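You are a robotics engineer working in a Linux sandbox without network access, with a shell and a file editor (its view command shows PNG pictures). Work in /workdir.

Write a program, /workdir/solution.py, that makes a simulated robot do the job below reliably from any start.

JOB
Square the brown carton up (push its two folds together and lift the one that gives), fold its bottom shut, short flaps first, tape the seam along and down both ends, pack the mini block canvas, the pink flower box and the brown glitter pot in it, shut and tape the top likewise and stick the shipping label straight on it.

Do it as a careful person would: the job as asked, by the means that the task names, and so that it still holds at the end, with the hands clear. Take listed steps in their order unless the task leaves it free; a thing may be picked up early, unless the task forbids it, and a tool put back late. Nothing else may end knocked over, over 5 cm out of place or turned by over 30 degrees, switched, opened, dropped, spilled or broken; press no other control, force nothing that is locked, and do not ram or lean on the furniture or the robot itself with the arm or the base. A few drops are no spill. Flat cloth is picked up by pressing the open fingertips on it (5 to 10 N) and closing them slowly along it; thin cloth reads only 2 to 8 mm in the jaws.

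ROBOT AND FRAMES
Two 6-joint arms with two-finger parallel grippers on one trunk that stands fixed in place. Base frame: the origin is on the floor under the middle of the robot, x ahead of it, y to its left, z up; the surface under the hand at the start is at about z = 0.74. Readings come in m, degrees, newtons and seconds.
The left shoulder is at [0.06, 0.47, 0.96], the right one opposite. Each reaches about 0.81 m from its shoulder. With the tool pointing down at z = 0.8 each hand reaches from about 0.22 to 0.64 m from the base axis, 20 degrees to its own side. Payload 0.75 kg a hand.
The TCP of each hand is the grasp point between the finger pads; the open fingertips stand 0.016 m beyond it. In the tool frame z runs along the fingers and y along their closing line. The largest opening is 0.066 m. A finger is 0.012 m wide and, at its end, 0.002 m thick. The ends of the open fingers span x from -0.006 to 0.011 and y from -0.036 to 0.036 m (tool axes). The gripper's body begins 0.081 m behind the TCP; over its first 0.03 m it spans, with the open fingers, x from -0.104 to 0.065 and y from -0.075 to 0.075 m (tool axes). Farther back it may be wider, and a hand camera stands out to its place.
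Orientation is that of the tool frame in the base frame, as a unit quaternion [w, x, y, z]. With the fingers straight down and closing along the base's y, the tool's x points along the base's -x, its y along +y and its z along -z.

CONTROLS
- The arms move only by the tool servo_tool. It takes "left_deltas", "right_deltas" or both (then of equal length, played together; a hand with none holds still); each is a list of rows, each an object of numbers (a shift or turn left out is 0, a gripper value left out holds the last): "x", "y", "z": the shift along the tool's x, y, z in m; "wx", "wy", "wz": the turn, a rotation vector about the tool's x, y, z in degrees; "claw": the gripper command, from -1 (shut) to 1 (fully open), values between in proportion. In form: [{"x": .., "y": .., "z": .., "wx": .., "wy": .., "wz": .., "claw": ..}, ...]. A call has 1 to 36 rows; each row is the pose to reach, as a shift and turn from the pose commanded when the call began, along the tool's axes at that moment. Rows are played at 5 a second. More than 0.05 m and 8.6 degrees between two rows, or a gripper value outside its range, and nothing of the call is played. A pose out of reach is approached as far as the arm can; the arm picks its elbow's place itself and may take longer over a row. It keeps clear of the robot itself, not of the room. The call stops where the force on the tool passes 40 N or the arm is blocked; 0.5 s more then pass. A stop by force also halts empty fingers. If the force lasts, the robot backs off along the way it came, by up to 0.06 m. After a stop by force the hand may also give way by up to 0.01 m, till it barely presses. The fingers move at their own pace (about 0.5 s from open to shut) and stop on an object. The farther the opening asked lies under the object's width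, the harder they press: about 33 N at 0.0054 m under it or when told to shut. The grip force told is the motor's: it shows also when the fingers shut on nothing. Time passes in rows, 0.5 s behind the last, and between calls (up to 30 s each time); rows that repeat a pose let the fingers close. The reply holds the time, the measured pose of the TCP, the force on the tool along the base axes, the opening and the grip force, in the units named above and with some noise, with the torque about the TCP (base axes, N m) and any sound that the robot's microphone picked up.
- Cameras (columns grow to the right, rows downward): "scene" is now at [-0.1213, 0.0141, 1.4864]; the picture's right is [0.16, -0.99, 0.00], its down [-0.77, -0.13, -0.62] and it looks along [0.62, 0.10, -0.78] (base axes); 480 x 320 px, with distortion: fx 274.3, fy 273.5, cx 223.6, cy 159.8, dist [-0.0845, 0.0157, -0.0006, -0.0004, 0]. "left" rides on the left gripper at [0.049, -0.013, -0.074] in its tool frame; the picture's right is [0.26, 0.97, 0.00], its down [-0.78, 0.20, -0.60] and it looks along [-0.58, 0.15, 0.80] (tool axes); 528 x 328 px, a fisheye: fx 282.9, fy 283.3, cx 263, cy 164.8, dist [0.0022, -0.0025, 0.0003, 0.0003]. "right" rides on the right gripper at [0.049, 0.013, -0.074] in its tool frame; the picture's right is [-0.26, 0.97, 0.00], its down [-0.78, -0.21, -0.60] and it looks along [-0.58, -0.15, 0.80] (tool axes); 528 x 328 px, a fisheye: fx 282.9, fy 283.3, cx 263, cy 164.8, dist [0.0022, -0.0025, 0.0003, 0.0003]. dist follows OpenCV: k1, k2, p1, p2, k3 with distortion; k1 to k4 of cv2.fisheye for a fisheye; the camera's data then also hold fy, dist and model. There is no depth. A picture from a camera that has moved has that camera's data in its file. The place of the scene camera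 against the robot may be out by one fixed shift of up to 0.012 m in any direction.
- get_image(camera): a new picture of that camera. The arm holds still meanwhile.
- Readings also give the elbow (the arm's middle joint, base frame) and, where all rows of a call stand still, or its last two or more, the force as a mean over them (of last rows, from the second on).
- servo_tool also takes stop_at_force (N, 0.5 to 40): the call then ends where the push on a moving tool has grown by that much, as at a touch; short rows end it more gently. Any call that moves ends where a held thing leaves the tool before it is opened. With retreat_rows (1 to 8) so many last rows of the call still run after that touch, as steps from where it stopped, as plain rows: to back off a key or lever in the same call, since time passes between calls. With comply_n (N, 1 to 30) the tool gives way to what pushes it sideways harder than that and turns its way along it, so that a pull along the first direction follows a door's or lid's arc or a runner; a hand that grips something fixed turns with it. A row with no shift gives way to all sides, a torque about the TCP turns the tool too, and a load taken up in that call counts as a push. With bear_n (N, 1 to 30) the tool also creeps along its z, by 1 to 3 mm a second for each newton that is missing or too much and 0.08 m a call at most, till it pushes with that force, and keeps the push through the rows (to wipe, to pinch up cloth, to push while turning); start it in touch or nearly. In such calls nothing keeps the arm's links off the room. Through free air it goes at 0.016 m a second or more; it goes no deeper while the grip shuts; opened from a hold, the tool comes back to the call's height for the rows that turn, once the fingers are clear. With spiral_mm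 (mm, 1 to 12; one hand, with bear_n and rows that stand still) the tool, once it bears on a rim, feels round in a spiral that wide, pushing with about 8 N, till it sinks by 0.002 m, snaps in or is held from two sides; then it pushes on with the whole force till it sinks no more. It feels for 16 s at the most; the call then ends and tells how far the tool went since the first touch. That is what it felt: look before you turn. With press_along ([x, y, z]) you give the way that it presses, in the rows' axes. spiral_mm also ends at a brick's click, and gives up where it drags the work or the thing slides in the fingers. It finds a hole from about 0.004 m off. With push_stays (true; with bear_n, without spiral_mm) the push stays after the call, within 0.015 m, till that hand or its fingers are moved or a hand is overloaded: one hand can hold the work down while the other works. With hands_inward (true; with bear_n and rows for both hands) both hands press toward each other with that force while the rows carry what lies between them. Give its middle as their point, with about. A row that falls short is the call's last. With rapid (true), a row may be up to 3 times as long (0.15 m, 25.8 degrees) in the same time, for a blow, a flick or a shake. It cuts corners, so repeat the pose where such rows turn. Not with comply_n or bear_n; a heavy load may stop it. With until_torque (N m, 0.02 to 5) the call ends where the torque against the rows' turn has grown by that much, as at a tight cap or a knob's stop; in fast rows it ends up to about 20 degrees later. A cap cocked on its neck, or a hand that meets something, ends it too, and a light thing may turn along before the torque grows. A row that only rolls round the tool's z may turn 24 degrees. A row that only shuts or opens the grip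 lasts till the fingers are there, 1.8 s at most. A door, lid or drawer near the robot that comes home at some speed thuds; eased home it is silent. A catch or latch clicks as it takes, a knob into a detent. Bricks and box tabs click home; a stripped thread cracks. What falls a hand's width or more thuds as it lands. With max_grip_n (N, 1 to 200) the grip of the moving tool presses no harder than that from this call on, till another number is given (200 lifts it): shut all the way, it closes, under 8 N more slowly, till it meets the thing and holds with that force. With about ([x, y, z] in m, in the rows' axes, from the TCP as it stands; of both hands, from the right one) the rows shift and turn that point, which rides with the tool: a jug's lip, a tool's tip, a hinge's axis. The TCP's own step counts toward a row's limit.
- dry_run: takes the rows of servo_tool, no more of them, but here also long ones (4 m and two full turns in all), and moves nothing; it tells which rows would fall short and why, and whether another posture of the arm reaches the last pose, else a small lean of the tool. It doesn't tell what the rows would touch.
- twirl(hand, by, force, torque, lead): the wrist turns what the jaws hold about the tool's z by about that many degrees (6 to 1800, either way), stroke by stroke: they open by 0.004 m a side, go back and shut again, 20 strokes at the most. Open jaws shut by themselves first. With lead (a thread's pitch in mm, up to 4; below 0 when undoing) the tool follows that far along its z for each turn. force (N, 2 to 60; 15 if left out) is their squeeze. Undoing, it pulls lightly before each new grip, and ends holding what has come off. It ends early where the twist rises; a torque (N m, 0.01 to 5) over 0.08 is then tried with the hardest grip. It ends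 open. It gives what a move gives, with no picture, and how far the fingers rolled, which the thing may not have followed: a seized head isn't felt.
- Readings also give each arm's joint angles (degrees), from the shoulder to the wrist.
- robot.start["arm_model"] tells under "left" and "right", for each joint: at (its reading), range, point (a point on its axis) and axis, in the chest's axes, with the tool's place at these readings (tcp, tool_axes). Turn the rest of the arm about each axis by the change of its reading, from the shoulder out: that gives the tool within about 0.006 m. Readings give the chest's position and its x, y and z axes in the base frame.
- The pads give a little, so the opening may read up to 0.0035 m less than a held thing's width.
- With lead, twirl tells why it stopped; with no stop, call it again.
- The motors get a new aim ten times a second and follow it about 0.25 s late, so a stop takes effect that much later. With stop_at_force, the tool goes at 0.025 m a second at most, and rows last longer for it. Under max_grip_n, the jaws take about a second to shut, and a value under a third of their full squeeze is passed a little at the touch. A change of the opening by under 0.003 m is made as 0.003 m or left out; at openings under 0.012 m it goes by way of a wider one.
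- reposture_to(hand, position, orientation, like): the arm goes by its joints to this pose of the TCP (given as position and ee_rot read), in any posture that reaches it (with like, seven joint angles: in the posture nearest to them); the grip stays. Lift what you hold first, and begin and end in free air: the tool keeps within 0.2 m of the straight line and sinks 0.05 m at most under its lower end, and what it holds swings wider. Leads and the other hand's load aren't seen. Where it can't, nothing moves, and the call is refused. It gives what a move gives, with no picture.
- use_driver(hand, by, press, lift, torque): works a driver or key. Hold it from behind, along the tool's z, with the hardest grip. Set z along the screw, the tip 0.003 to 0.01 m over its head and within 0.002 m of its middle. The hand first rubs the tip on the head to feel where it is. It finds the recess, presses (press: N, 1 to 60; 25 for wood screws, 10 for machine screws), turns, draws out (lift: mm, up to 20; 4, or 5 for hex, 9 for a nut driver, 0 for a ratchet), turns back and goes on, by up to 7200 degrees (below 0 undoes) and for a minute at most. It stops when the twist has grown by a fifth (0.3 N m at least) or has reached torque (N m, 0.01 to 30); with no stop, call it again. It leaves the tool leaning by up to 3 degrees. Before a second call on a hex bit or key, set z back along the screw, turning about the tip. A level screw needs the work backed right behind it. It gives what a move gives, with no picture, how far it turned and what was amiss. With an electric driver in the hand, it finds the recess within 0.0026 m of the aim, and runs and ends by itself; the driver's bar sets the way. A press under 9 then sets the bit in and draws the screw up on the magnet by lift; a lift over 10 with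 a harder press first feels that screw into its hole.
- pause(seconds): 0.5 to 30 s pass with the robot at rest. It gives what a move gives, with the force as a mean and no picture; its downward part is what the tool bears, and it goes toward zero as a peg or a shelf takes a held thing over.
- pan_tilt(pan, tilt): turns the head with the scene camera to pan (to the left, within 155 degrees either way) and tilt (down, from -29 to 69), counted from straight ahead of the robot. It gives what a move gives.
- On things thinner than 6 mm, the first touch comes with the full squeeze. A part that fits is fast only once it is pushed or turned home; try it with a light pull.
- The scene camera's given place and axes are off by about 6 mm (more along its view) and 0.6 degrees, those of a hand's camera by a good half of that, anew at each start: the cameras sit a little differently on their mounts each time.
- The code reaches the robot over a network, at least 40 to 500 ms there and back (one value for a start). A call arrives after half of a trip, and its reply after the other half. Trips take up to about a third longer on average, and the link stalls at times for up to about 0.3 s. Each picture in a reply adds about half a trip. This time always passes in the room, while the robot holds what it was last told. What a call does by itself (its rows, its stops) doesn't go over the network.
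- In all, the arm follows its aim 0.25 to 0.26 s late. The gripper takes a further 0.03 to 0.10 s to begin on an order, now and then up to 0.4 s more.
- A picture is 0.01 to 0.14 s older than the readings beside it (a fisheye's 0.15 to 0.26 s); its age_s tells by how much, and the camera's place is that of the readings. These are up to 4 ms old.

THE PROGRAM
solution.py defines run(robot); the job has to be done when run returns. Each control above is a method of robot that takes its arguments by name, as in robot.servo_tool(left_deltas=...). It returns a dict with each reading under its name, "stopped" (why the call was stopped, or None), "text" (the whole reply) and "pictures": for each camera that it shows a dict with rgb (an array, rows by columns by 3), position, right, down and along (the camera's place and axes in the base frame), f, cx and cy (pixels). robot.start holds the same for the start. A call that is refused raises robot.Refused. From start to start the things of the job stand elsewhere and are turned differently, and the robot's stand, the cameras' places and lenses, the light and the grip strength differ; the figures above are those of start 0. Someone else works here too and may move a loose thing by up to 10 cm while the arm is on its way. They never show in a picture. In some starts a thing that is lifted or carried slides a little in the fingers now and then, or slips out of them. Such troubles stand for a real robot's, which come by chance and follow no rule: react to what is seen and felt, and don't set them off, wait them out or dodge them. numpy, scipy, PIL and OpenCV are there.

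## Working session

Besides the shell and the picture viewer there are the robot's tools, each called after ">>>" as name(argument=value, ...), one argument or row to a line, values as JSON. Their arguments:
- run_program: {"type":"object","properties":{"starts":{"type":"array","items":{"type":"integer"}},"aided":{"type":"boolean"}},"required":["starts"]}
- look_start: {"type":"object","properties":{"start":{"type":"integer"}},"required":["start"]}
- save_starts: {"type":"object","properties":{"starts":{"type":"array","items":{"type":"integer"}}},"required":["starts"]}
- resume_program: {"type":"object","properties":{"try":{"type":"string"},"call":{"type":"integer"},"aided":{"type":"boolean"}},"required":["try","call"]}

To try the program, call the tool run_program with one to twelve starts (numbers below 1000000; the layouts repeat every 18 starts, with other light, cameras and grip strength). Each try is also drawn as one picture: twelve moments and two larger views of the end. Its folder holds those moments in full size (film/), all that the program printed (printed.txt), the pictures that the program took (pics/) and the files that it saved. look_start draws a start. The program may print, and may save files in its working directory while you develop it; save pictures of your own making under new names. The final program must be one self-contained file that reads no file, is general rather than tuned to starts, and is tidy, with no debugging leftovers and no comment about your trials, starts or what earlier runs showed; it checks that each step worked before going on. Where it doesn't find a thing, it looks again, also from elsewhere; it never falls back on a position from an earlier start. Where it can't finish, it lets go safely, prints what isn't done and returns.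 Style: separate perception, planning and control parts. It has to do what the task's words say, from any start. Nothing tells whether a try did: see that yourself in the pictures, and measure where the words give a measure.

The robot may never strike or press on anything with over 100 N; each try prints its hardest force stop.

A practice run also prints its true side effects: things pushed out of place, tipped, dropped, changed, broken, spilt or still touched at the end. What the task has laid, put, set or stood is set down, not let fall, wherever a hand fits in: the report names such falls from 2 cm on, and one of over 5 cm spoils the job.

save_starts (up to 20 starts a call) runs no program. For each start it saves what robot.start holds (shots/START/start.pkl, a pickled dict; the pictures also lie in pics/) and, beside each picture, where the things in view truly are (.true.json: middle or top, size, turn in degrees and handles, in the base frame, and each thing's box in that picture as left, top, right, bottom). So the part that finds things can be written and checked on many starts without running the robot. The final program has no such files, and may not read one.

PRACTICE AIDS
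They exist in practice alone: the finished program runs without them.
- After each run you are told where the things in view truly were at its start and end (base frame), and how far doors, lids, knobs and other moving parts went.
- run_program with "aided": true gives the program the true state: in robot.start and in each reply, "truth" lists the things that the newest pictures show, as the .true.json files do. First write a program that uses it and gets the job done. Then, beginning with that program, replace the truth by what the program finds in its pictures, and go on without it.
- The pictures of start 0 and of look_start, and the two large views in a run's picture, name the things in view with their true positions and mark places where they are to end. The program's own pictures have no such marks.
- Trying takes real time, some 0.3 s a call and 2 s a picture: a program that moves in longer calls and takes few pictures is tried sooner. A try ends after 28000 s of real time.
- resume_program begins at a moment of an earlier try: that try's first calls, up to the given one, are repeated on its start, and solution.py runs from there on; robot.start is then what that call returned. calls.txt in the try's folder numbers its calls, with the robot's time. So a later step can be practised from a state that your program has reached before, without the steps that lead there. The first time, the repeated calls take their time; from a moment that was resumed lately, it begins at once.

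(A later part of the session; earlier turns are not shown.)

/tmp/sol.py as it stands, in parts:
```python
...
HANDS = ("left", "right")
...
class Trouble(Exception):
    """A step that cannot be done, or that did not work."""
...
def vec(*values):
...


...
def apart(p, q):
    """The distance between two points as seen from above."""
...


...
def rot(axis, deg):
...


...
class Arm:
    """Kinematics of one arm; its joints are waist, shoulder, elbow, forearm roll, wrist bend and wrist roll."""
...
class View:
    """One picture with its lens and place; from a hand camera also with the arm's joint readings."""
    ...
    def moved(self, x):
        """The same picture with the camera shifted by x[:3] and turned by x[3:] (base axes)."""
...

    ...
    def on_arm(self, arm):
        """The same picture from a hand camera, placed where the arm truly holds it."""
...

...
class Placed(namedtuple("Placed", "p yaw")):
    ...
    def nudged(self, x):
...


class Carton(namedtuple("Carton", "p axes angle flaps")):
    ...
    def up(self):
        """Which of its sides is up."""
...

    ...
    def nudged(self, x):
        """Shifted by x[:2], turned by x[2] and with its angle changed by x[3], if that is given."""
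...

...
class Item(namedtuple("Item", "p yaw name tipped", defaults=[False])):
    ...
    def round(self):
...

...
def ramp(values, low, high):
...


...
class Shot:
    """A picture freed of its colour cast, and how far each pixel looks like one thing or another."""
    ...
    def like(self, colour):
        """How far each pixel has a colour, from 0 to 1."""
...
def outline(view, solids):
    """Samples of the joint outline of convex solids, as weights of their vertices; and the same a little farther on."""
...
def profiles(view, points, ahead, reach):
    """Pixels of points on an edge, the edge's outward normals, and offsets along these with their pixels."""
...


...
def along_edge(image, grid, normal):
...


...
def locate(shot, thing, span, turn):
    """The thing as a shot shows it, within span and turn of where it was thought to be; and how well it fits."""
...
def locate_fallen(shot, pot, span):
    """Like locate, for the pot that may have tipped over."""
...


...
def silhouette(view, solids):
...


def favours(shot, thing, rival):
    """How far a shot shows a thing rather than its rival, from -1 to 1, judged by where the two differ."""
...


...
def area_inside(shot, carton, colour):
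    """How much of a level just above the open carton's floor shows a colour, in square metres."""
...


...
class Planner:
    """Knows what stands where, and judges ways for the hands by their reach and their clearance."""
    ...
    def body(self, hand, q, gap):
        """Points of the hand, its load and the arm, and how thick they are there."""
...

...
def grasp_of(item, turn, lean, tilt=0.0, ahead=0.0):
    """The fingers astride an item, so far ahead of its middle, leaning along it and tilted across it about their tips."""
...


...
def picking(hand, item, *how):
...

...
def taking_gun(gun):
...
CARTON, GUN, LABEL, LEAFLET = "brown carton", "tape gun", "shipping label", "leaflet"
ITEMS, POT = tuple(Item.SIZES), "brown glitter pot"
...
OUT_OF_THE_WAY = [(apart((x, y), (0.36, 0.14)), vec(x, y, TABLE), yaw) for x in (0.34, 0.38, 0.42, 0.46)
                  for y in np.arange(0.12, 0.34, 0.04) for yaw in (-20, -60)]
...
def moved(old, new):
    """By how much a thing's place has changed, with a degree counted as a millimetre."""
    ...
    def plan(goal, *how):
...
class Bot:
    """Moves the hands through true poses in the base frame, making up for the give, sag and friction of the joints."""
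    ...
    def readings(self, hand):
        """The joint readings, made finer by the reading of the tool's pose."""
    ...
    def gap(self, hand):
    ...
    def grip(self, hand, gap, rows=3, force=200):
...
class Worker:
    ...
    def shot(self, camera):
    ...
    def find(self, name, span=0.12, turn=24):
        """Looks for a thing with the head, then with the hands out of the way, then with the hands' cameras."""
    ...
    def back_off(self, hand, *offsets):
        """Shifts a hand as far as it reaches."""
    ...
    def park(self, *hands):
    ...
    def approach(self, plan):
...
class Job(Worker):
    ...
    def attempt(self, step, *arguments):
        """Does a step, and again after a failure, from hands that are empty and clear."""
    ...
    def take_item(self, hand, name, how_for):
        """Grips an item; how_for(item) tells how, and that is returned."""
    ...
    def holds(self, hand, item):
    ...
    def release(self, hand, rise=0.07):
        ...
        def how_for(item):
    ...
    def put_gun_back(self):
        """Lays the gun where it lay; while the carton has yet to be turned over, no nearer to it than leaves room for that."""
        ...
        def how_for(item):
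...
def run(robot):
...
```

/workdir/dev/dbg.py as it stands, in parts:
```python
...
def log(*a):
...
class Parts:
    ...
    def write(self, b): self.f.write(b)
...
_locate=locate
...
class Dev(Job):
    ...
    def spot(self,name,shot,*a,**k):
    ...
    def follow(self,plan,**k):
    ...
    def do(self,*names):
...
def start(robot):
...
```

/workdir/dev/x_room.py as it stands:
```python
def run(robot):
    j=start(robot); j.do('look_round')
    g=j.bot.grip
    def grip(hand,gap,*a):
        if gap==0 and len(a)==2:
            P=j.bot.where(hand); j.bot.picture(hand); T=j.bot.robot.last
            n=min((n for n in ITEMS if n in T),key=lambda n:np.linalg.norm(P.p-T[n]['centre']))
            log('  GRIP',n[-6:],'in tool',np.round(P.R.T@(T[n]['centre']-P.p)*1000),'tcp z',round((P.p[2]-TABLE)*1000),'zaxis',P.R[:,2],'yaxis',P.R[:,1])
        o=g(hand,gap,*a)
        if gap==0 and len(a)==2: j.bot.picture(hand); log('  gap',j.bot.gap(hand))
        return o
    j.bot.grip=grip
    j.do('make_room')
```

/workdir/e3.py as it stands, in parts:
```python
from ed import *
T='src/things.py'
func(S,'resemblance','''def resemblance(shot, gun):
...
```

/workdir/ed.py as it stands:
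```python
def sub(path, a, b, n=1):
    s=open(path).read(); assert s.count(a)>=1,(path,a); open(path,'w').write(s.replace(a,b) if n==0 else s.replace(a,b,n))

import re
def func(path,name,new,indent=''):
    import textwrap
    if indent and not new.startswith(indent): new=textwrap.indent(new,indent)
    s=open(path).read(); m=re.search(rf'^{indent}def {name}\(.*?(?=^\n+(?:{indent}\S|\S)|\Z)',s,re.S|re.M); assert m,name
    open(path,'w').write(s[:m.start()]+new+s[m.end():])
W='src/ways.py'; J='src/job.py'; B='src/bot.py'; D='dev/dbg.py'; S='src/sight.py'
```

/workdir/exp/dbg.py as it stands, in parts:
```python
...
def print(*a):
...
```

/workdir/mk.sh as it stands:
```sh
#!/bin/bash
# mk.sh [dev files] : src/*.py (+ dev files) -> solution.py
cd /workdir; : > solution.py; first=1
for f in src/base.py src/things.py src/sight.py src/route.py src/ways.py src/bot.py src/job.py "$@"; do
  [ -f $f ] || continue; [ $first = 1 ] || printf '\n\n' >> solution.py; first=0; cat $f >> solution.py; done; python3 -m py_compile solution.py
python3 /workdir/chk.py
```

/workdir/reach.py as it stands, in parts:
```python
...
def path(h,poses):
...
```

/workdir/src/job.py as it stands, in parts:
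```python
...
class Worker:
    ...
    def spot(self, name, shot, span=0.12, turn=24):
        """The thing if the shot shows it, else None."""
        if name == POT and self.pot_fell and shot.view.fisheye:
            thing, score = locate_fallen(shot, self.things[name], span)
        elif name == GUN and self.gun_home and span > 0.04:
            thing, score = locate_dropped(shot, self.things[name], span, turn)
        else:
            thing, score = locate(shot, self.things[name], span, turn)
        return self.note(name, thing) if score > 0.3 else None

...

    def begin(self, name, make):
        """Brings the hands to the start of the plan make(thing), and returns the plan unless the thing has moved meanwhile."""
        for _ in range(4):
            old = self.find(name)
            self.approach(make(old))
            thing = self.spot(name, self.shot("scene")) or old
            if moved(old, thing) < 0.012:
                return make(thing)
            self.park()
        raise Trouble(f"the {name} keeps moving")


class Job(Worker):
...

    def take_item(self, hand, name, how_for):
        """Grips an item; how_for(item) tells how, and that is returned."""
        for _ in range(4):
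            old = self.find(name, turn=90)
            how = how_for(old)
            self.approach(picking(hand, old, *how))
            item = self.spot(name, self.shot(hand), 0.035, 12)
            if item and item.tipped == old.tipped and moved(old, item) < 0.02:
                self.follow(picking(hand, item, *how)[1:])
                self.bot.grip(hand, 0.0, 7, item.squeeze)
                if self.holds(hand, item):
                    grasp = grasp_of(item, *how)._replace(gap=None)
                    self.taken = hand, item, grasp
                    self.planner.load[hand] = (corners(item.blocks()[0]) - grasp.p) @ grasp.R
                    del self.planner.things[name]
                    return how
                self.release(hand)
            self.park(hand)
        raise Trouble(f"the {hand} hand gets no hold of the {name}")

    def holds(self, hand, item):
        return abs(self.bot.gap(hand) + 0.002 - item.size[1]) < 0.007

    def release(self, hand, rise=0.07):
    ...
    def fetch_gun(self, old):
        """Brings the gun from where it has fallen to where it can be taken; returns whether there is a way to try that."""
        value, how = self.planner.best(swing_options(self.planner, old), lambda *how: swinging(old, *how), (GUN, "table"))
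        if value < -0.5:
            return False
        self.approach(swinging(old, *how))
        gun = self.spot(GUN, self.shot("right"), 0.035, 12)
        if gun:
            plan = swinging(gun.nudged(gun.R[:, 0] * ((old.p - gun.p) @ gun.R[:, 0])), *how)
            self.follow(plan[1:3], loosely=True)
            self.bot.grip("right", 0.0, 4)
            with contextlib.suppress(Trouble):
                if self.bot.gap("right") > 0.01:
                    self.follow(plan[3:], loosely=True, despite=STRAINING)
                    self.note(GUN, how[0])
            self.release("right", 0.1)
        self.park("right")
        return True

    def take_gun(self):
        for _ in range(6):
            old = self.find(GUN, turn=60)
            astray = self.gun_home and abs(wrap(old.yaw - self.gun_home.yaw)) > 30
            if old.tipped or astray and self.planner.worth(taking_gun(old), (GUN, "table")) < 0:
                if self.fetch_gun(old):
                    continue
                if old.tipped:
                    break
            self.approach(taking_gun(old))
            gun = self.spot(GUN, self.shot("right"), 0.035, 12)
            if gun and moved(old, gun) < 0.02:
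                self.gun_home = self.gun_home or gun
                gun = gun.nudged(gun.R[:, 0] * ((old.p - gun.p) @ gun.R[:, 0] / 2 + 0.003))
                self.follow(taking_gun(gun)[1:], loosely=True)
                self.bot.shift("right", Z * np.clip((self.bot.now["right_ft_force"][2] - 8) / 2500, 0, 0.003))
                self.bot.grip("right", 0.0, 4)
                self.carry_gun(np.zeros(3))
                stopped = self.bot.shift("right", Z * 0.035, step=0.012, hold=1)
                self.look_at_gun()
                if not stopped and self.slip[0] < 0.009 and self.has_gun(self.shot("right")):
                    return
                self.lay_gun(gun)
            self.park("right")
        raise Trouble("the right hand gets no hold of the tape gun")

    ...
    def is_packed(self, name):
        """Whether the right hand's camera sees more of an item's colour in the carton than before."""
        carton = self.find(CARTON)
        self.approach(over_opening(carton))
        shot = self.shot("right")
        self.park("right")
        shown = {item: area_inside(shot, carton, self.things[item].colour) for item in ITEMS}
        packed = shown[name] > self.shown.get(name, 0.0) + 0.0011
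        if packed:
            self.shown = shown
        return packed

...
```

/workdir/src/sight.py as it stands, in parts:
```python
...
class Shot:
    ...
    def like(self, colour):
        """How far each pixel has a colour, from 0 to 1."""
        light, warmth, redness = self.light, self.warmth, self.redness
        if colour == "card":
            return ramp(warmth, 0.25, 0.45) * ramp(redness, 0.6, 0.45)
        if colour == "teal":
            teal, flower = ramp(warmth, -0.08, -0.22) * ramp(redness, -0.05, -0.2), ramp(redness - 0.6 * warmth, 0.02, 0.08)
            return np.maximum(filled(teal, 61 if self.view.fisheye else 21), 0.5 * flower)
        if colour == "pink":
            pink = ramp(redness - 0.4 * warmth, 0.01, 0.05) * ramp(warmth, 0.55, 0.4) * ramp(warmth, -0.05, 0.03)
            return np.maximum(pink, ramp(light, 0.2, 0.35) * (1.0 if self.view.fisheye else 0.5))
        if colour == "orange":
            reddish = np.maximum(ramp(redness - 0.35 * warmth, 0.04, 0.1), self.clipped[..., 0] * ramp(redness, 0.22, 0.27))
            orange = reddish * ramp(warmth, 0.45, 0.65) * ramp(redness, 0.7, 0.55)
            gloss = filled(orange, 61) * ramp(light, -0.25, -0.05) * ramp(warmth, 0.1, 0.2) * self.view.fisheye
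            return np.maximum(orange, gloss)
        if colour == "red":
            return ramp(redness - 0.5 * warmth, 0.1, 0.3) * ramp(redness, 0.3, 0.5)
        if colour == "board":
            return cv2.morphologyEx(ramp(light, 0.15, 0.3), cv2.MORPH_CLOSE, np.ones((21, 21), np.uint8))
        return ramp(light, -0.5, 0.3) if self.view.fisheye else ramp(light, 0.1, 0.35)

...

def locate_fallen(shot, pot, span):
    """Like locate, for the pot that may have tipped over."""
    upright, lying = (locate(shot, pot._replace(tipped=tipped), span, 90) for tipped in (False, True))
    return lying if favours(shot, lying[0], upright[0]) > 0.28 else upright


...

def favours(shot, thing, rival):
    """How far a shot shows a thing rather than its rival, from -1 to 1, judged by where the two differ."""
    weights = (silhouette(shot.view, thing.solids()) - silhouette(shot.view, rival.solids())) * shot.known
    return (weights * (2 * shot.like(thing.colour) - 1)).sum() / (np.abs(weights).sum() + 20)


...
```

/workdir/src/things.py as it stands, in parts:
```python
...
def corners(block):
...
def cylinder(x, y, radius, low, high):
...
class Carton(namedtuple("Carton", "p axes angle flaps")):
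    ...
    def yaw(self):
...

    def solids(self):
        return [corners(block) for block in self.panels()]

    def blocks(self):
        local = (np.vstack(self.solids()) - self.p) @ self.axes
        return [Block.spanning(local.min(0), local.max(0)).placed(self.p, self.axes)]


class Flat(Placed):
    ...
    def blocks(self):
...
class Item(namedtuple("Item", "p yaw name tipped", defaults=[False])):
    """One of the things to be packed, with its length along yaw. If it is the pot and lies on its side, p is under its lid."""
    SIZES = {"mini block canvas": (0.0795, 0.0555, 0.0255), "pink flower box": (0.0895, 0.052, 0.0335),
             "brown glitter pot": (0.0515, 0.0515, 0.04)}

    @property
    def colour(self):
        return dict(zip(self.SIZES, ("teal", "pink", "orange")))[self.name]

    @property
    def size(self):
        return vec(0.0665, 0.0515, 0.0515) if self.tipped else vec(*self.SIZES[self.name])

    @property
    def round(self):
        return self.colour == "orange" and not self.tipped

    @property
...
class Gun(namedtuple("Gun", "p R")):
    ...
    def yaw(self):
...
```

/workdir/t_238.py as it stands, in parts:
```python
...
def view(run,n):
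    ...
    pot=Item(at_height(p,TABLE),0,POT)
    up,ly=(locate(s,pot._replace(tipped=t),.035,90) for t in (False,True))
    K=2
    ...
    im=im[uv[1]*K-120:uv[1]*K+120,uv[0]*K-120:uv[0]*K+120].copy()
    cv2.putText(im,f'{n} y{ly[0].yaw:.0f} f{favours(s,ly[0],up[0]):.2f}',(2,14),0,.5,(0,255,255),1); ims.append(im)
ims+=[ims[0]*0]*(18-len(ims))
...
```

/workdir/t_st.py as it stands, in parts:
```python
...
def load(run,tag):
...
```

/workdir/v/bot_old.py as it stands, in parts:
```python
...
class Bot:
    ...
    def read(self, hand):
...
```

```bash
cd /workdir && cat t_tip.py | head -20; cat > e1.py <<'E'
from ed import *
T='src/things.py'
sub(T,'''    """One of the things to be packed, with its length along yaw. If it is the pot and lies on its side, p is under its lid."""''',
'''    """One of the things to be packed, with its length along yaw; the pot, if it lies on its side, with its axis."""''')
sub(T,'''             "brown glitter pot": (0.0515, 0.0515, 0.04)}

    @property
    def colour(self):
        return dict(zip(self.SIZES, ("teal", "pink", "orange")))[self.name]
''','''             "brown glitter pot": (0.0515, 0.0515, 0.04)}
    COLOURS = dict(zip(SIZES, ("teal", "pink", "orange")))

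    @property
    def colour(self):
        return "orange and cream" if self.tipped else self.COLOURS[self.name]
''')
sub(T,"vec(0.0665, 0.0515, 0.0515)","vec(0.04, 0.0515, 0.0515)")
sub(T,'''        return self.colour == "orange" and not self.tipped''','''        return self.colour == "orange"''')
sub(T,'''    def solids(self):
        """What shows its colour: all of a block, the lid of the pot."""
        _, width, height = self.size
        lid = cylinder(0, 0, width / 2, -0.0068, 0.0068)
        if self.tipped:
            return [self.p + Z * width / 2 + lid @ (rot(Z, self.yaw) @ rot(Y, 90)).T]
        return [self.p + Z * (height - 0.0068) + lid if self.round else corners(self.blocks()[0])]
''','''    def drum(self, low=-0.02):
        """The pot, from a height over its middle up to its top."""
        axes = rot(Z, self.yaw) @ rot(Y, 90 * self.tipped)
        return [self.p + Z * self.size[2] / 2 + cylinder(0, 0, self.size[1] / 2, low, 0.02) @ axes.T]

    def solids(self):
        """What shows its colour: of the upright pot, only the lid."""
        return self.drum(0.0064) if self.round else self.drum() if self.tipped else [corners(self.blocks()[0])]
''')
sub(S,'''        if colour == "red":''','''        if colour == "orange and cream":
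            size = 41 if self.view.fisheye else 9
            near = cv2.dilate(self.like("orange"), cv2.getStructuringElement(cv2.MORPH_ELLIPSE, (2 * size + 1,) * 2))
            brown = ramp(redness - 0.35 * warmth, 0.04, 0.08) * ramp(warmth, 0.25, 0.4)
            cream = np.maximum(ramp(warmth, 0.1, 0.16) * ramp(redness, -0.03, 0.0), ramp(light, 0.25, 0.35)) * ramp(warmth, 0.5, 0.4)
            both = np.maximum(self.like("orange"), near * np.maximum(brown, cream))
            return cv2.morphologyEx(both, cv2.MORPH_CLOSE, np.ones((size // 4,) * 2, np.uint8))
        if colour == "red":''')
func(S,'locate_fallen','''def locate_fallen(shot, pot, span):
    """Like locate, for the pot that may have tipped over."""
    upright, lying = (locate(shot, pot._replace(tipped=tipped), span, 90) for tipped in (False, True))
    return lying if favours(shot, lying[0], upright[0], upright[0].drum()) > 0.28 else upright
''','')
func(S,'favours','''def favours(shot, thing, rival, shape=None):
    """How far a shot shows a thing rather than its rival (in this shape), from -1 to 1, judged by where the two differ."""
    weights = (silhouette(shot.view, thing.solids()) - silhouette(shot.view, shape or rival.solids())) * shot.known
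    return (weights * (2 * shot.like(thing.colour) - 1)).sum() / (np.abs(weights).sum() + 20)
''','')
sub(J,"area_inside(shot, carton, self.things[item].colour)","area_inside(shot, carton, Item.COLOURS[item])")
E
python3 e1.py; sed -i 's/favours(s,ly\[0\],up\[0\])/favours(s,ly[0],up[0],up[0].drum())/; s/^    K=2/    K=1.6;  mk=cv2.resize(np.dstack([s.like("orange and cream")*255]*3).astype(np.uint8)[10:160,190:340],(60,60))/; s/im=im\[uv.*/im=im[16:256,305:545].copy(); im[-60:,-60:]=mk/' t_238.py; python3 t_238.py
```

```text
from t_cal2 import *
def spots(run,name):
    d=pickle.load(open(f'/workdir/runs/{run}/state_pack_pot.pkl','rb')); W,pl=load(run,'pack_pot')
    f=open(f'runs/{run}/rec.pkl','rb'); n=0
    while True:
        try: nm,k,o=pickle.load(f)
        except EOFError: return
        if nm=='start': r=R0(); r.start=o; b=Bot(r); b.arms.update(pl.arms); continue
        if nm=='note':
            if o[0]=='spot' and o[1]==name:
                v=View(b.now['pictures'][cam],None if cam=='scene' else b.readings(cam))
                sh=Shot(v.moved(d['vars']['head']),d['vars']['table']['scene'],[pl.body(h,b.readings(h)+b.arms[h].offset,b.gap(h)) for h in HANDS]) if cam=='scene' else Shot(v.on_arm(b.arms[cam]),d['vars']['table'][cam])
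                yield n,cam,sh,o,{t['name']:t for t in b.now['truth']}.get(name)
            continue
        n+=1; b.now.update(o); cam=k.get('camera')
if __name__=='__main__':
  N='brown glitter pot'; ims=[]
  for run in sys.argv[1:]:
    for n,cam,sh,o,t in spots(run,N):
        if not t or t['centre'][2]<.7: continue
```

View /workdir/v/a.png

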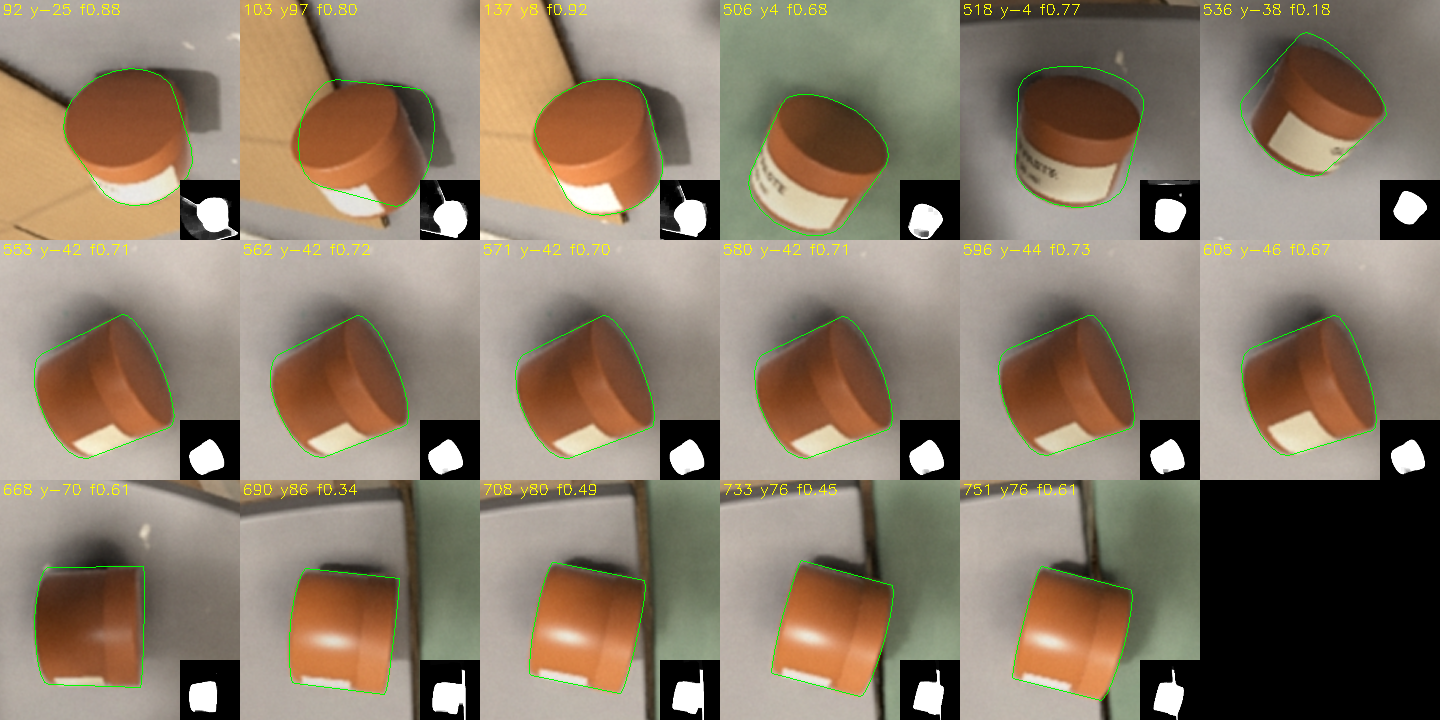

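```bash
cd /workdir && python3 - <<'E'
from ed import *
sub(S,'''            cream = np.maximum(ramp(warmth, 0.1, 0.16) * ramp(redness, -0.03, 0.0), ramp(light, 0.25, 0.35)) * ramp(warmth, 0.5, 0.4)
            both = np.maximum(self.like("orange"), near * np.maximum(brown, cream))
''','''            cream = ramp(warmth + 0.35 * light, 0.1, 0.16) * ramp(redness, -0.05, -0.02) * ramp(warmth, 0.5, 0.4)
            both = np.maximum(self.like("orange"), near * np.maximum(brown, cream))
''')
E
cat > t_tip3.py <<'E'
from t_st import *
import glob
from multiprocessing import Pool
class R0: pass
def records(run):
    for fn in sorted(glob.glob(f'runs/{run}/rec.*')):
        if fn.endswith('pkl'): continue
        f=open(fn,'rb')
        while True:
            try: yield pickle.load(f)
            except Exception: break
def spots(run,names,tag='square'):
    d=pickle.load(open(f'/workdir/runs/{run}/state_{tag}.pkl','rb')); arms={h:Arm(h,e) for h,e in d['arms'].items()}; pl=Planner(arms); n=0
    for nm,k,o in records(run):
        if nm=='start': r=R0(); r.start=o; b=Bot(r); b.arms.update(arms); continue
        if nm=='note':
            if o[0]=='spot' and o[1] in names and n>45:
                v=View(b.now['pictures'][cam],None if cam=='scene' else b.readings(cam))
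                sh=Shot(v.moved(d['vars']['head']),d['vars']['table']['scene'],[pl.body(h,b.readings(h)+b.arms[h].offset,b.gap(h)) for h in HANDS]) if cam=='scene' else Shot(v.on_arm(b.arms[cam]),d['vars']['table'][cam])
                yield n,cam,sh,o,{t['name']:t for t in b.now['truth']}.get(o[1])
            continue
        n+=1; b.now.update(o); cam=k.get('camera')
def one(run):
    out=[]
    try:
      for n,cam,sh,o,t in spots(run,[POT],'pack_pot'):
        if cam=='scene' or not t or t['centre'][2]<.7: continue
        old=Item(*o[3]); up,ly=(locate(sh,old._replace(tipped=tp),.035,90) for tp in (False,True))
        out.append((run,n,t['centre'][2],round(favours(sh,ly[0],up[0],up[0].drum()),2),round(ly[1],2)))
    except Exception as e: pass
    return out
if __name__=='__main__':
    runs=[os.path.basename(r) for p in sys.argv[1:] for r in sorted(glob.glob(f'runs/{p}_start*'))]
    R=sum(Pool(6).map(one,runs),[])
    print('upright',sorted(float(r[3]) for r in R if r[2]<.763))
    print('lying',[r for r in R if r[2]>=.763]); print([r for r in R if r[2]<.763 and r[3]>0])
E
nproc; time python3 t_tip3.py 127 128 130 131 132 133 135 136 138 139 140 141; python3 t_238.py
```

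```text
2
upright [-0.8999999761581421, -0.8999999761581421, -0.8899999856948853, -0.8600000143051147, -0.8500000238418579, -0.7799999713897705, -0.7699999809265137, -0.75, -0.75, -0.7400000095367432, -0.7300000190734863, -0.7099999785423279, -0.699999988079071, -0.6899999976158142, -0.6899999976158142, -0.6700000166893005, -0.6399999856948853, -0.6399999856948853, -0.6299999952316284, -0.6200000047683716, -0.6000000238418579, -0.6000000238418579, -0.5699999928474426, -0.5600000023841858, -0.550000011920929, -0.5400000214576721, -0.5299999713897705, -0.5199999809265137, -0.47999998927116394, -0.46000000834465027, -0.4300000071525574, -0.4000000059604645, -0.3799999952316284, -0.3700000047683716, -0.2800000011920929, -0.25, -0.20999999344348907, -0.20000000298023224, -0.1899999976158142, -0.18000000715255737, -0.12999999523162842, -0.10999999940395355, -0.09000000357627869, -0.05999999865889549, -0.019999999552965164, -0.019999999552965164, -0.0, 0.009999999776482582, 0.05999999865889549, 0.05999999865889549, 0.05999999865889549, 0.07000000029802322, 0.07999999821186066, 0.09000000357627869, 0.09000000357627869, 0.12999999523162842, 0.14000000059604645, 0.14000000059604645, 0.14000000059604645, 0.14000000059604645, 0.15000000596046448, 0.15000000596046448, 0.1599999964237213, 0.17000000178813934, 0.17000000178813934, 0.17000000178813934, 0.18000000715255737, 0.18000000715255737, 0.1899999976158142, 0.1899999976158142, 0.1899999976158142, 0.20000000298023224, 0.20000000298023224, 0.20999999344348907, 0.2199999988079071, 0.2199999988079071, 0.23000000417232513, 0.23000000417232513, 0.23000000417232513, 0.23999999463558197, 0.25999999046325684, 0.25999999046325684, 0.27000001072883606, 0.28999999165534973, 0.28999999165534973, 0.30000001192092896, 0.3100000023841858, 0.3799999952316284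, 0.38999998569488525, 0.4099999964237213, 0.4399999976158142, 0.44999998807907104, 0.47999998927116394, 0.49000000953674316]
lying [('127_start58', 478, 0.765, np.float32(0.7), 0.37), ('127_start58', 483, 0.765, np.float32(0.79), 0.78), ('127_start58', 486, 0.765, np.float32(0.91), 0.75), ('127_start58', 496, 0.766, np.float32(0.71), 0.86), ('127_start58', 499, 0.766, np.float32(0.67), 0.82), ('127_start58', 509, 0.766, np.float32(0.74), 0.78), ('127_start58', 519, 0.766, np.float32(0.78), 0.76), ('127_start58', 524, 0.766, np.float32(0.77), 0.8), ('127_start58', 527, 0.766, np.float32(0.82), 0.63), ('127_start58', 537, 0.766, np.float32(0.75), 0.7), ('127_start58', 540, 0.766, np.float32(0.67), 0.6)]
[('127_start58', 66, 0.76, np.float32(0.15), 0.77), ('127_start58', 446, 0.76, np.float32(0.09), 0.87), ('127_start59', 73, 0.76, np.float32(0.48), 0.78), ('127_start59', 425, 0.76, np.float32(0.39), 0.77), ('127_start61', 56, 0.76, np.float32(0.38), 0.84), ('127_start61', 487, 0.76, np.float32(0.3), 0.81), ('127_start61', 515, 0.76, np.float32(0.14), 0.73), ('127_start62', 588, 0.76, np.float32(0.29), 0.78), ('127_start63', 412, 0.76, np.float32(0.23), 0.83), ('128_start61', 47, 0.76, np.float32(0.26), 0.87), ('128_start61', 56, 0.76, np.float32(0.21), 0.77), ('132_start64', 432, 0.76, np.float32(0.19), 0.81), ('132_start65', 434, 0.76, np.float32(0.2), 0.81), ('132_start66', 54, 0.76, np.float32(0.45), 0.8), ('132_start66', 432, 0.76, np.float32(0.01), 0.8), ('132_start67', 72, 0.76, np.float32(0.23), 0.83), ('132_start67', 423, 0.76, np.float32(0.13), 0.88), ('132_start68', 475, 0.76, np.float32(0.07), 0.86), ('132_start69', 406, 0.76, np.float32(0.18), 0.84), ('132_start70', 74, 0.76, np.float32(0.41), 0.81), ('132_start70', 443, 0.76, np.float32(0.14), 0.86), ('132_start71',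 395, 0.76, np.float32(0.15), 0.79), ('132_start72', 423, 0.76, np.float32(0.14), 0.71), ('132_start73', 60, 0.76, np.float32(0.24), 0.85), ('132_start73', 441, 0.76, np.float32(0.27), 0.88), ('132_start74', 417, 0.76, np.float32(0.2), 0.87), ('132_start78', 415, 0.76, np.float32(0.09), 0.83), ('133_start65', 600, 0.76, np.float32(0.14), 0.82), ('133_start65', 612, 0.76, np.float32(0.19), 0.76), ('133_start68', 451, 0.76, np.float32(0.17), 0.87), ('138_start219', 59, 0.76, np.float32(0.23), 0.8), ('138_start219', 455, 0.76, np.float32(0.18), 0.87), ('138_start219', 499, 0.76, np.float32(0.31), 0.86), ('138_start221', 512, 0.76, np.float32(0.29), 0.77), ('139_start218', 392, 0.76, np.float32(0.06), 0.79), ('139_start219', 59, 0.76, np.float32(0.26), 0.8), ('139_start219', 84, 0.76, np.float32(0.49), 0.75), ('139_start219', 453, 0.76, np.float32(0.22), 0.87), ('139_start221', 409, 0.76, np.float32(0.44), 0.8), ('139_start65', 406, 0.76, np.float32(0.22), 0.82), ('139_start68', 485, 0.76, np.float32(0.19), 0.86), ('140_start202', 67, 0.76, np.float32(0.06), 0.77), ('140_start212', 501, 0.76, np.float32(0.17), 0.86), ('140_start218', 437, 0.76, np.float32(0.08), 0.8), ('140_start64', 423, 0.76, np.float32(0.16), 0.82), ('140_start68', 441, 0.76, np.float32(0.17), 0.86), ('140_start74', 414, 0.76, np.float32(0.06), 0.84)]
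real	0m22.132s
user	0m39.135s
sys	0m2.491s
```

View /workdir/v/a.png

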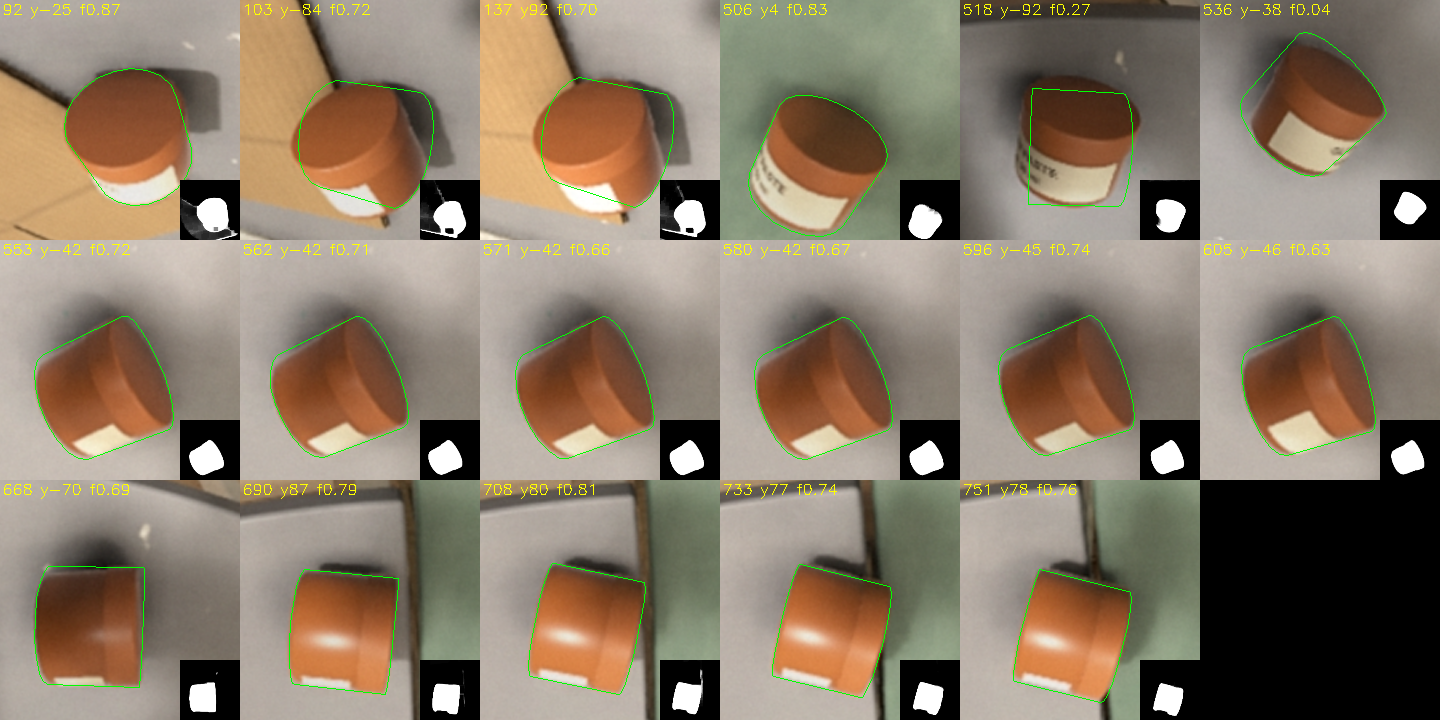

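```bash
cd /workdir && sed -n '/^def disc/,/^$/p' src/*.py; python3 - <<'E'
from ed import *
sub(S,'''            cream = ramp(warmth + 0.35 * light, 0.1, 0.16) * ramp(redness, -0.05, -0.02) * ramp(warmth, 0.5, 0.4)
''','''            cream = np.maximum(ramp(warmth, 0.1, 0.16) * ramp(redness, -0.03, 0), ramp(light, 0.25, 0.35)) * ramp(warmth, 0.5, 0.4)
''')
func(S,'favours','''def favours(shot, thing, rival):
    """How far a shot shows a thing rather than its rival, from -1 to 1, judged by where the two differ."""
    weights = (silhouette(shot.view, thing.solids()) - silhouette(shot.view, rival.solids())) * shot.known
    return (weights * (2 * shot.like(thing.colour) - 1)).sum() / (np.abs(weights).sum() + 20)
''','')
func(S,'locate_fallen','''def on_edges(shot, pot):
    """How much of the pot's outline, and of the rim that faces the camera, lies on edges of a shot."""
    drum, = pot.drum()
    rim = min(np.split(drum, 2), key=lambda ring: np.linalg.norm(ring.mean(0) - shot.view.p))
    shares = []
    for solid in (drum, rim):
        mix, ahead = outline(shot.view, [solid])
        _, normal, _, grid = profiles(shot.view, mix @ solid, ahead @ solid, 0)
        colours = np.log(along_edge(shot.rgb, grid, normal) + 20)
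        shares.append(ramp(np.linalg.norm(colours[:, 6:] - colours[:, :-6], axis=2).max(1), LO, HI).mean())
    return np.mean(shares)
LO,HI=0.06,0.16


def locate_fallen(shot, pot, span):
    """Like locate, for the pot that may have tipped over."""
    fits = [locate(shot, pot._replace(tipped=False), span, 0)]
    fits += [locate(shot, fits[0][0]._replace(yaw=yaw, tipped=True), 0.03, 21) for yaw in range(0, 180, 45)]
    return max(fits, key=lambda fit: on_edges(shot, fit[0]))
''','')
s=open('t_tip3.py').read()
a=s.index('        old=Item(*o[3])'); b=s.index('    except Exception as e')
s=s[:a]+'''        up=locate(sh,Item(*o[3])._replace(tipped=False),.035,0)[0]; ly=[locate(sh,up._replace(yaw=y,tipped=True),.03,21)[0] for y in range(0,180,45)]
        out.append((run,n,t['centre'][2],int(100*(max(on_edges(sh,x) for x in ly)-on_edges(sh,up)))))
'''+s[b:]
s=s[:s.index("    print('upright'")]+"    print('upright',sorted(r[3] for r in R if r[2]<.763)[-25:]); print('lying',[r[3] for r in R if r[2]>=.763]); print([r[:2] for r in R if r[2]<.763 and r[3]>0][:8])\n"
open('t_tip3.py','w').write(s)
s=open('t_238.py').read()
s=s.replace("up,ly=(locate(s,pot._replace(tipped=t),.035,90) for t in (False,True))","up=locate(s,pot,.035,0); ly=locate_fallen(s,pot,.035)").replace("favours(s,ly[0],up[0],up[0].drum())","on_edges(s,ly[0])-on_edges(s,up[0])")
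open('t_238.py','w').write(s)
E
time python3 t_tip3.py 127 128 130 131 132 133 135 136 138 139 140 141; python3 t_238.py; python3 -c "
import cv2; cv2.imwrite('/workdir/v/a.png',cv2.resize(cv2.imread('/workdir/v/a.png'),None,fx=.7,fy=.7,interpolation=cv2.INTER_AREA))"
```

```text
def disc(centre, radius, count=20):
    turns = np.linspace(0, 2 * np.pi, count, endpoint=False)
    return centre + radius * np.column_stack([np.cos(turns), np.sin(turns), 0 * turns])

upright [-22, -22, -21, -21, -21, -21, -21, -21, -21, -20, -20, -20, -20, -20, -20, -19, -19, -19, -19, -18, -18, -16, -14, -12, -7]
lying [18, 19, 43, 8, 34, 8, 8, 12, 20, 13, 32]
[]
real	0m43.150s
user	1m23.714s
sys	0m0.832s
```

View /workdir/v/a.png

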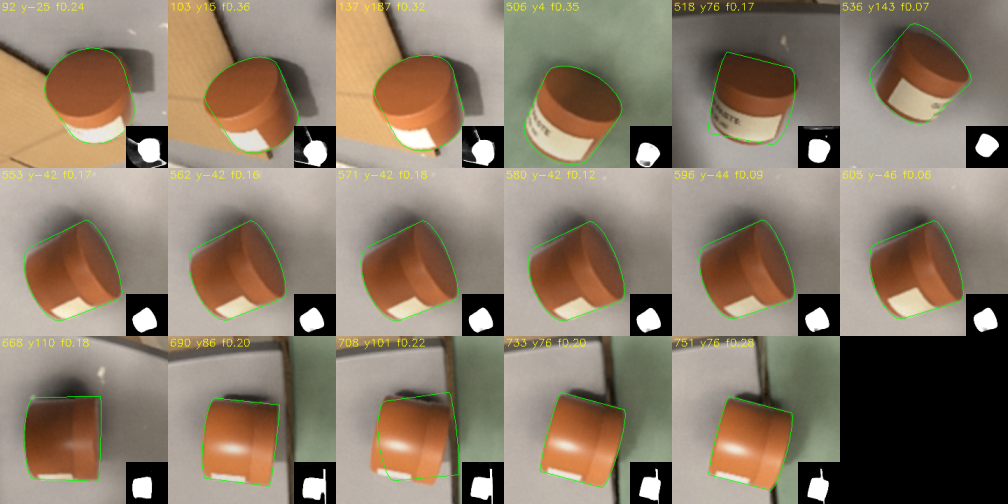

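```bash
cd /workdir && python3 - <<'E'
from ed import *
sub(S,"LO, HI).mean())","0.06, 0.16).mean())")
sub(S,"LO,HI=0.06,0.16\n","")
sub(S,'''fits[0][0]._replace(yaw=yaw, tipped=True), 0.03, 21) for yaw in range(0, 180, 45)]
    return max(fits, key=lambda fit: on_edges(shot, fit[0]))
''','''fits[0][0]._replace(yaw=pot.yaw + turn, tipped=True), 0.03, 21) for turn in (0, 45, -45, 90)]
    return max(fits, key=lambda fit: on_edges(shot, fit[0]) + 0.3 * fit[1])


def still_there(shot, thing):
    found, score = locate(shot, thing, 0.035, 6)
    return score > 0.3 and apart(found.p, thing.p) < 0.016
''')
sub(J,'''    def begin(self, name, make):''','''    def reach_for(self, hand, thing, plan, doubting, **options):
        """Takes a hand over a thing and down to it. If doubting, it looks between the two, and gives up if the thing has moved."""
        self.follow(plan[1:2], **options)
        if doubting and not still_there(self.shot(hand), thing):
            self.back_off(hand, Z * 0.04)
            return False
        self.follow(plan[2:], **options)
        return True

    def begin(self, name, make):''')
func(J,'take_item','''    def take_item(self, hand, name, how_for):
        """Grips an item; how_for(item) tells how, and that is returned."""
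        for again in range(5):
            old = self.find(name, turn=90)
            how = how_for(old)
            self.approach(picking(hand, old, *how))
            item = self.spot(name, self.shot(hand), 0.035, 12)
            same = item and item.tipped == old.tipped and moved(old, item) < 0.02
            if same and self.reach_for(hand, item, picking(hand, item, *how), again < 2):
                self.bot.grip(hand, 0.0, 7, item.squeeze)
                if self.holds(hand, item):
                    grasp = grasp_of(item, *how)._replace(gap=None)
                    self.taken = hand, item, grasp
                    self.planner.load[hand] = (corners(item.blocks()[0]) - grasp.p) @ grasp.R
                    del self.planner.things[name]
                    return how
                self.pot_fell |= name == POT
                self.release(hand)
            self.park(hand)
        raise Trouble(f"the {hand} hand gets no hold of the {name}")
''','    ')
func(J,'holds','''    def holds(self, hand, item):
        return any(abs(self.bot.gap(hand) + 0.002 - width) < 0.007 for width in item.size[:2])
''','    ')
sub(J,'''        for _ in range(6):
            old = self.find(GUN, turn=60)''','''        for again in range(6):
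            old = self.find(GUN, turn=60)''')
sub(J,'''            gun = self.spot(GUN, self.shot("right"), 0.035, 12)
            if gun and moved(old, gun) < 0.02:
                self.gun_home = self.gun_home or gun
                gun = gun.nudged(gun.R[:, 0] * ((old.p - gun.p) @ gun.R[:, 0] / 2 + 0.003))
                self.follow(taking_gun(gun)[1:], loosely=True)
''','''            seen = self.spot(GUN, self.shot("right"), 0.035, 12)
            gun = seen and moved(old, seen) < 0.02 and seen.nudged(seen.R[:, 0] * ((old.p - seen.p) @ seen.R[:, 0] / 2 + 0.003))
            if gun and self.reach_for("right", seen, taking_gun(gun), again < 2, loosely=True):
                self.gun_home = self.gun_home or seen
''')
open('dev/dbg.py','a').write('''
def still_there(shot,thing):
    f,sc=_locate(shot,thing,.035,6); ok=sc>.3 and apart(f.p,thing.p)<.016
    log(f"   STILL {getattr(thing,'name','gun')[-4:]} s{sc:.2f} d{apart(f.p,thing.p)*1000:.0f}",ok); return ok
''')
open('dev/x_still.py','w').write('''def run(robot):
    j=start(robot); j.do('look_round','make_room')
    j.attempt(j.take_gun); j.put_gun_back(); j.park()
    for n in ITEMS:
        try: j.attempt(j.move_item,'left',n,OUT_OF_THE_WAY)
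        except Trouble as e: print(e)
''')
E
./mk.sh dev/dbg.py dev/x_still.py
```

```text
(no output)
```

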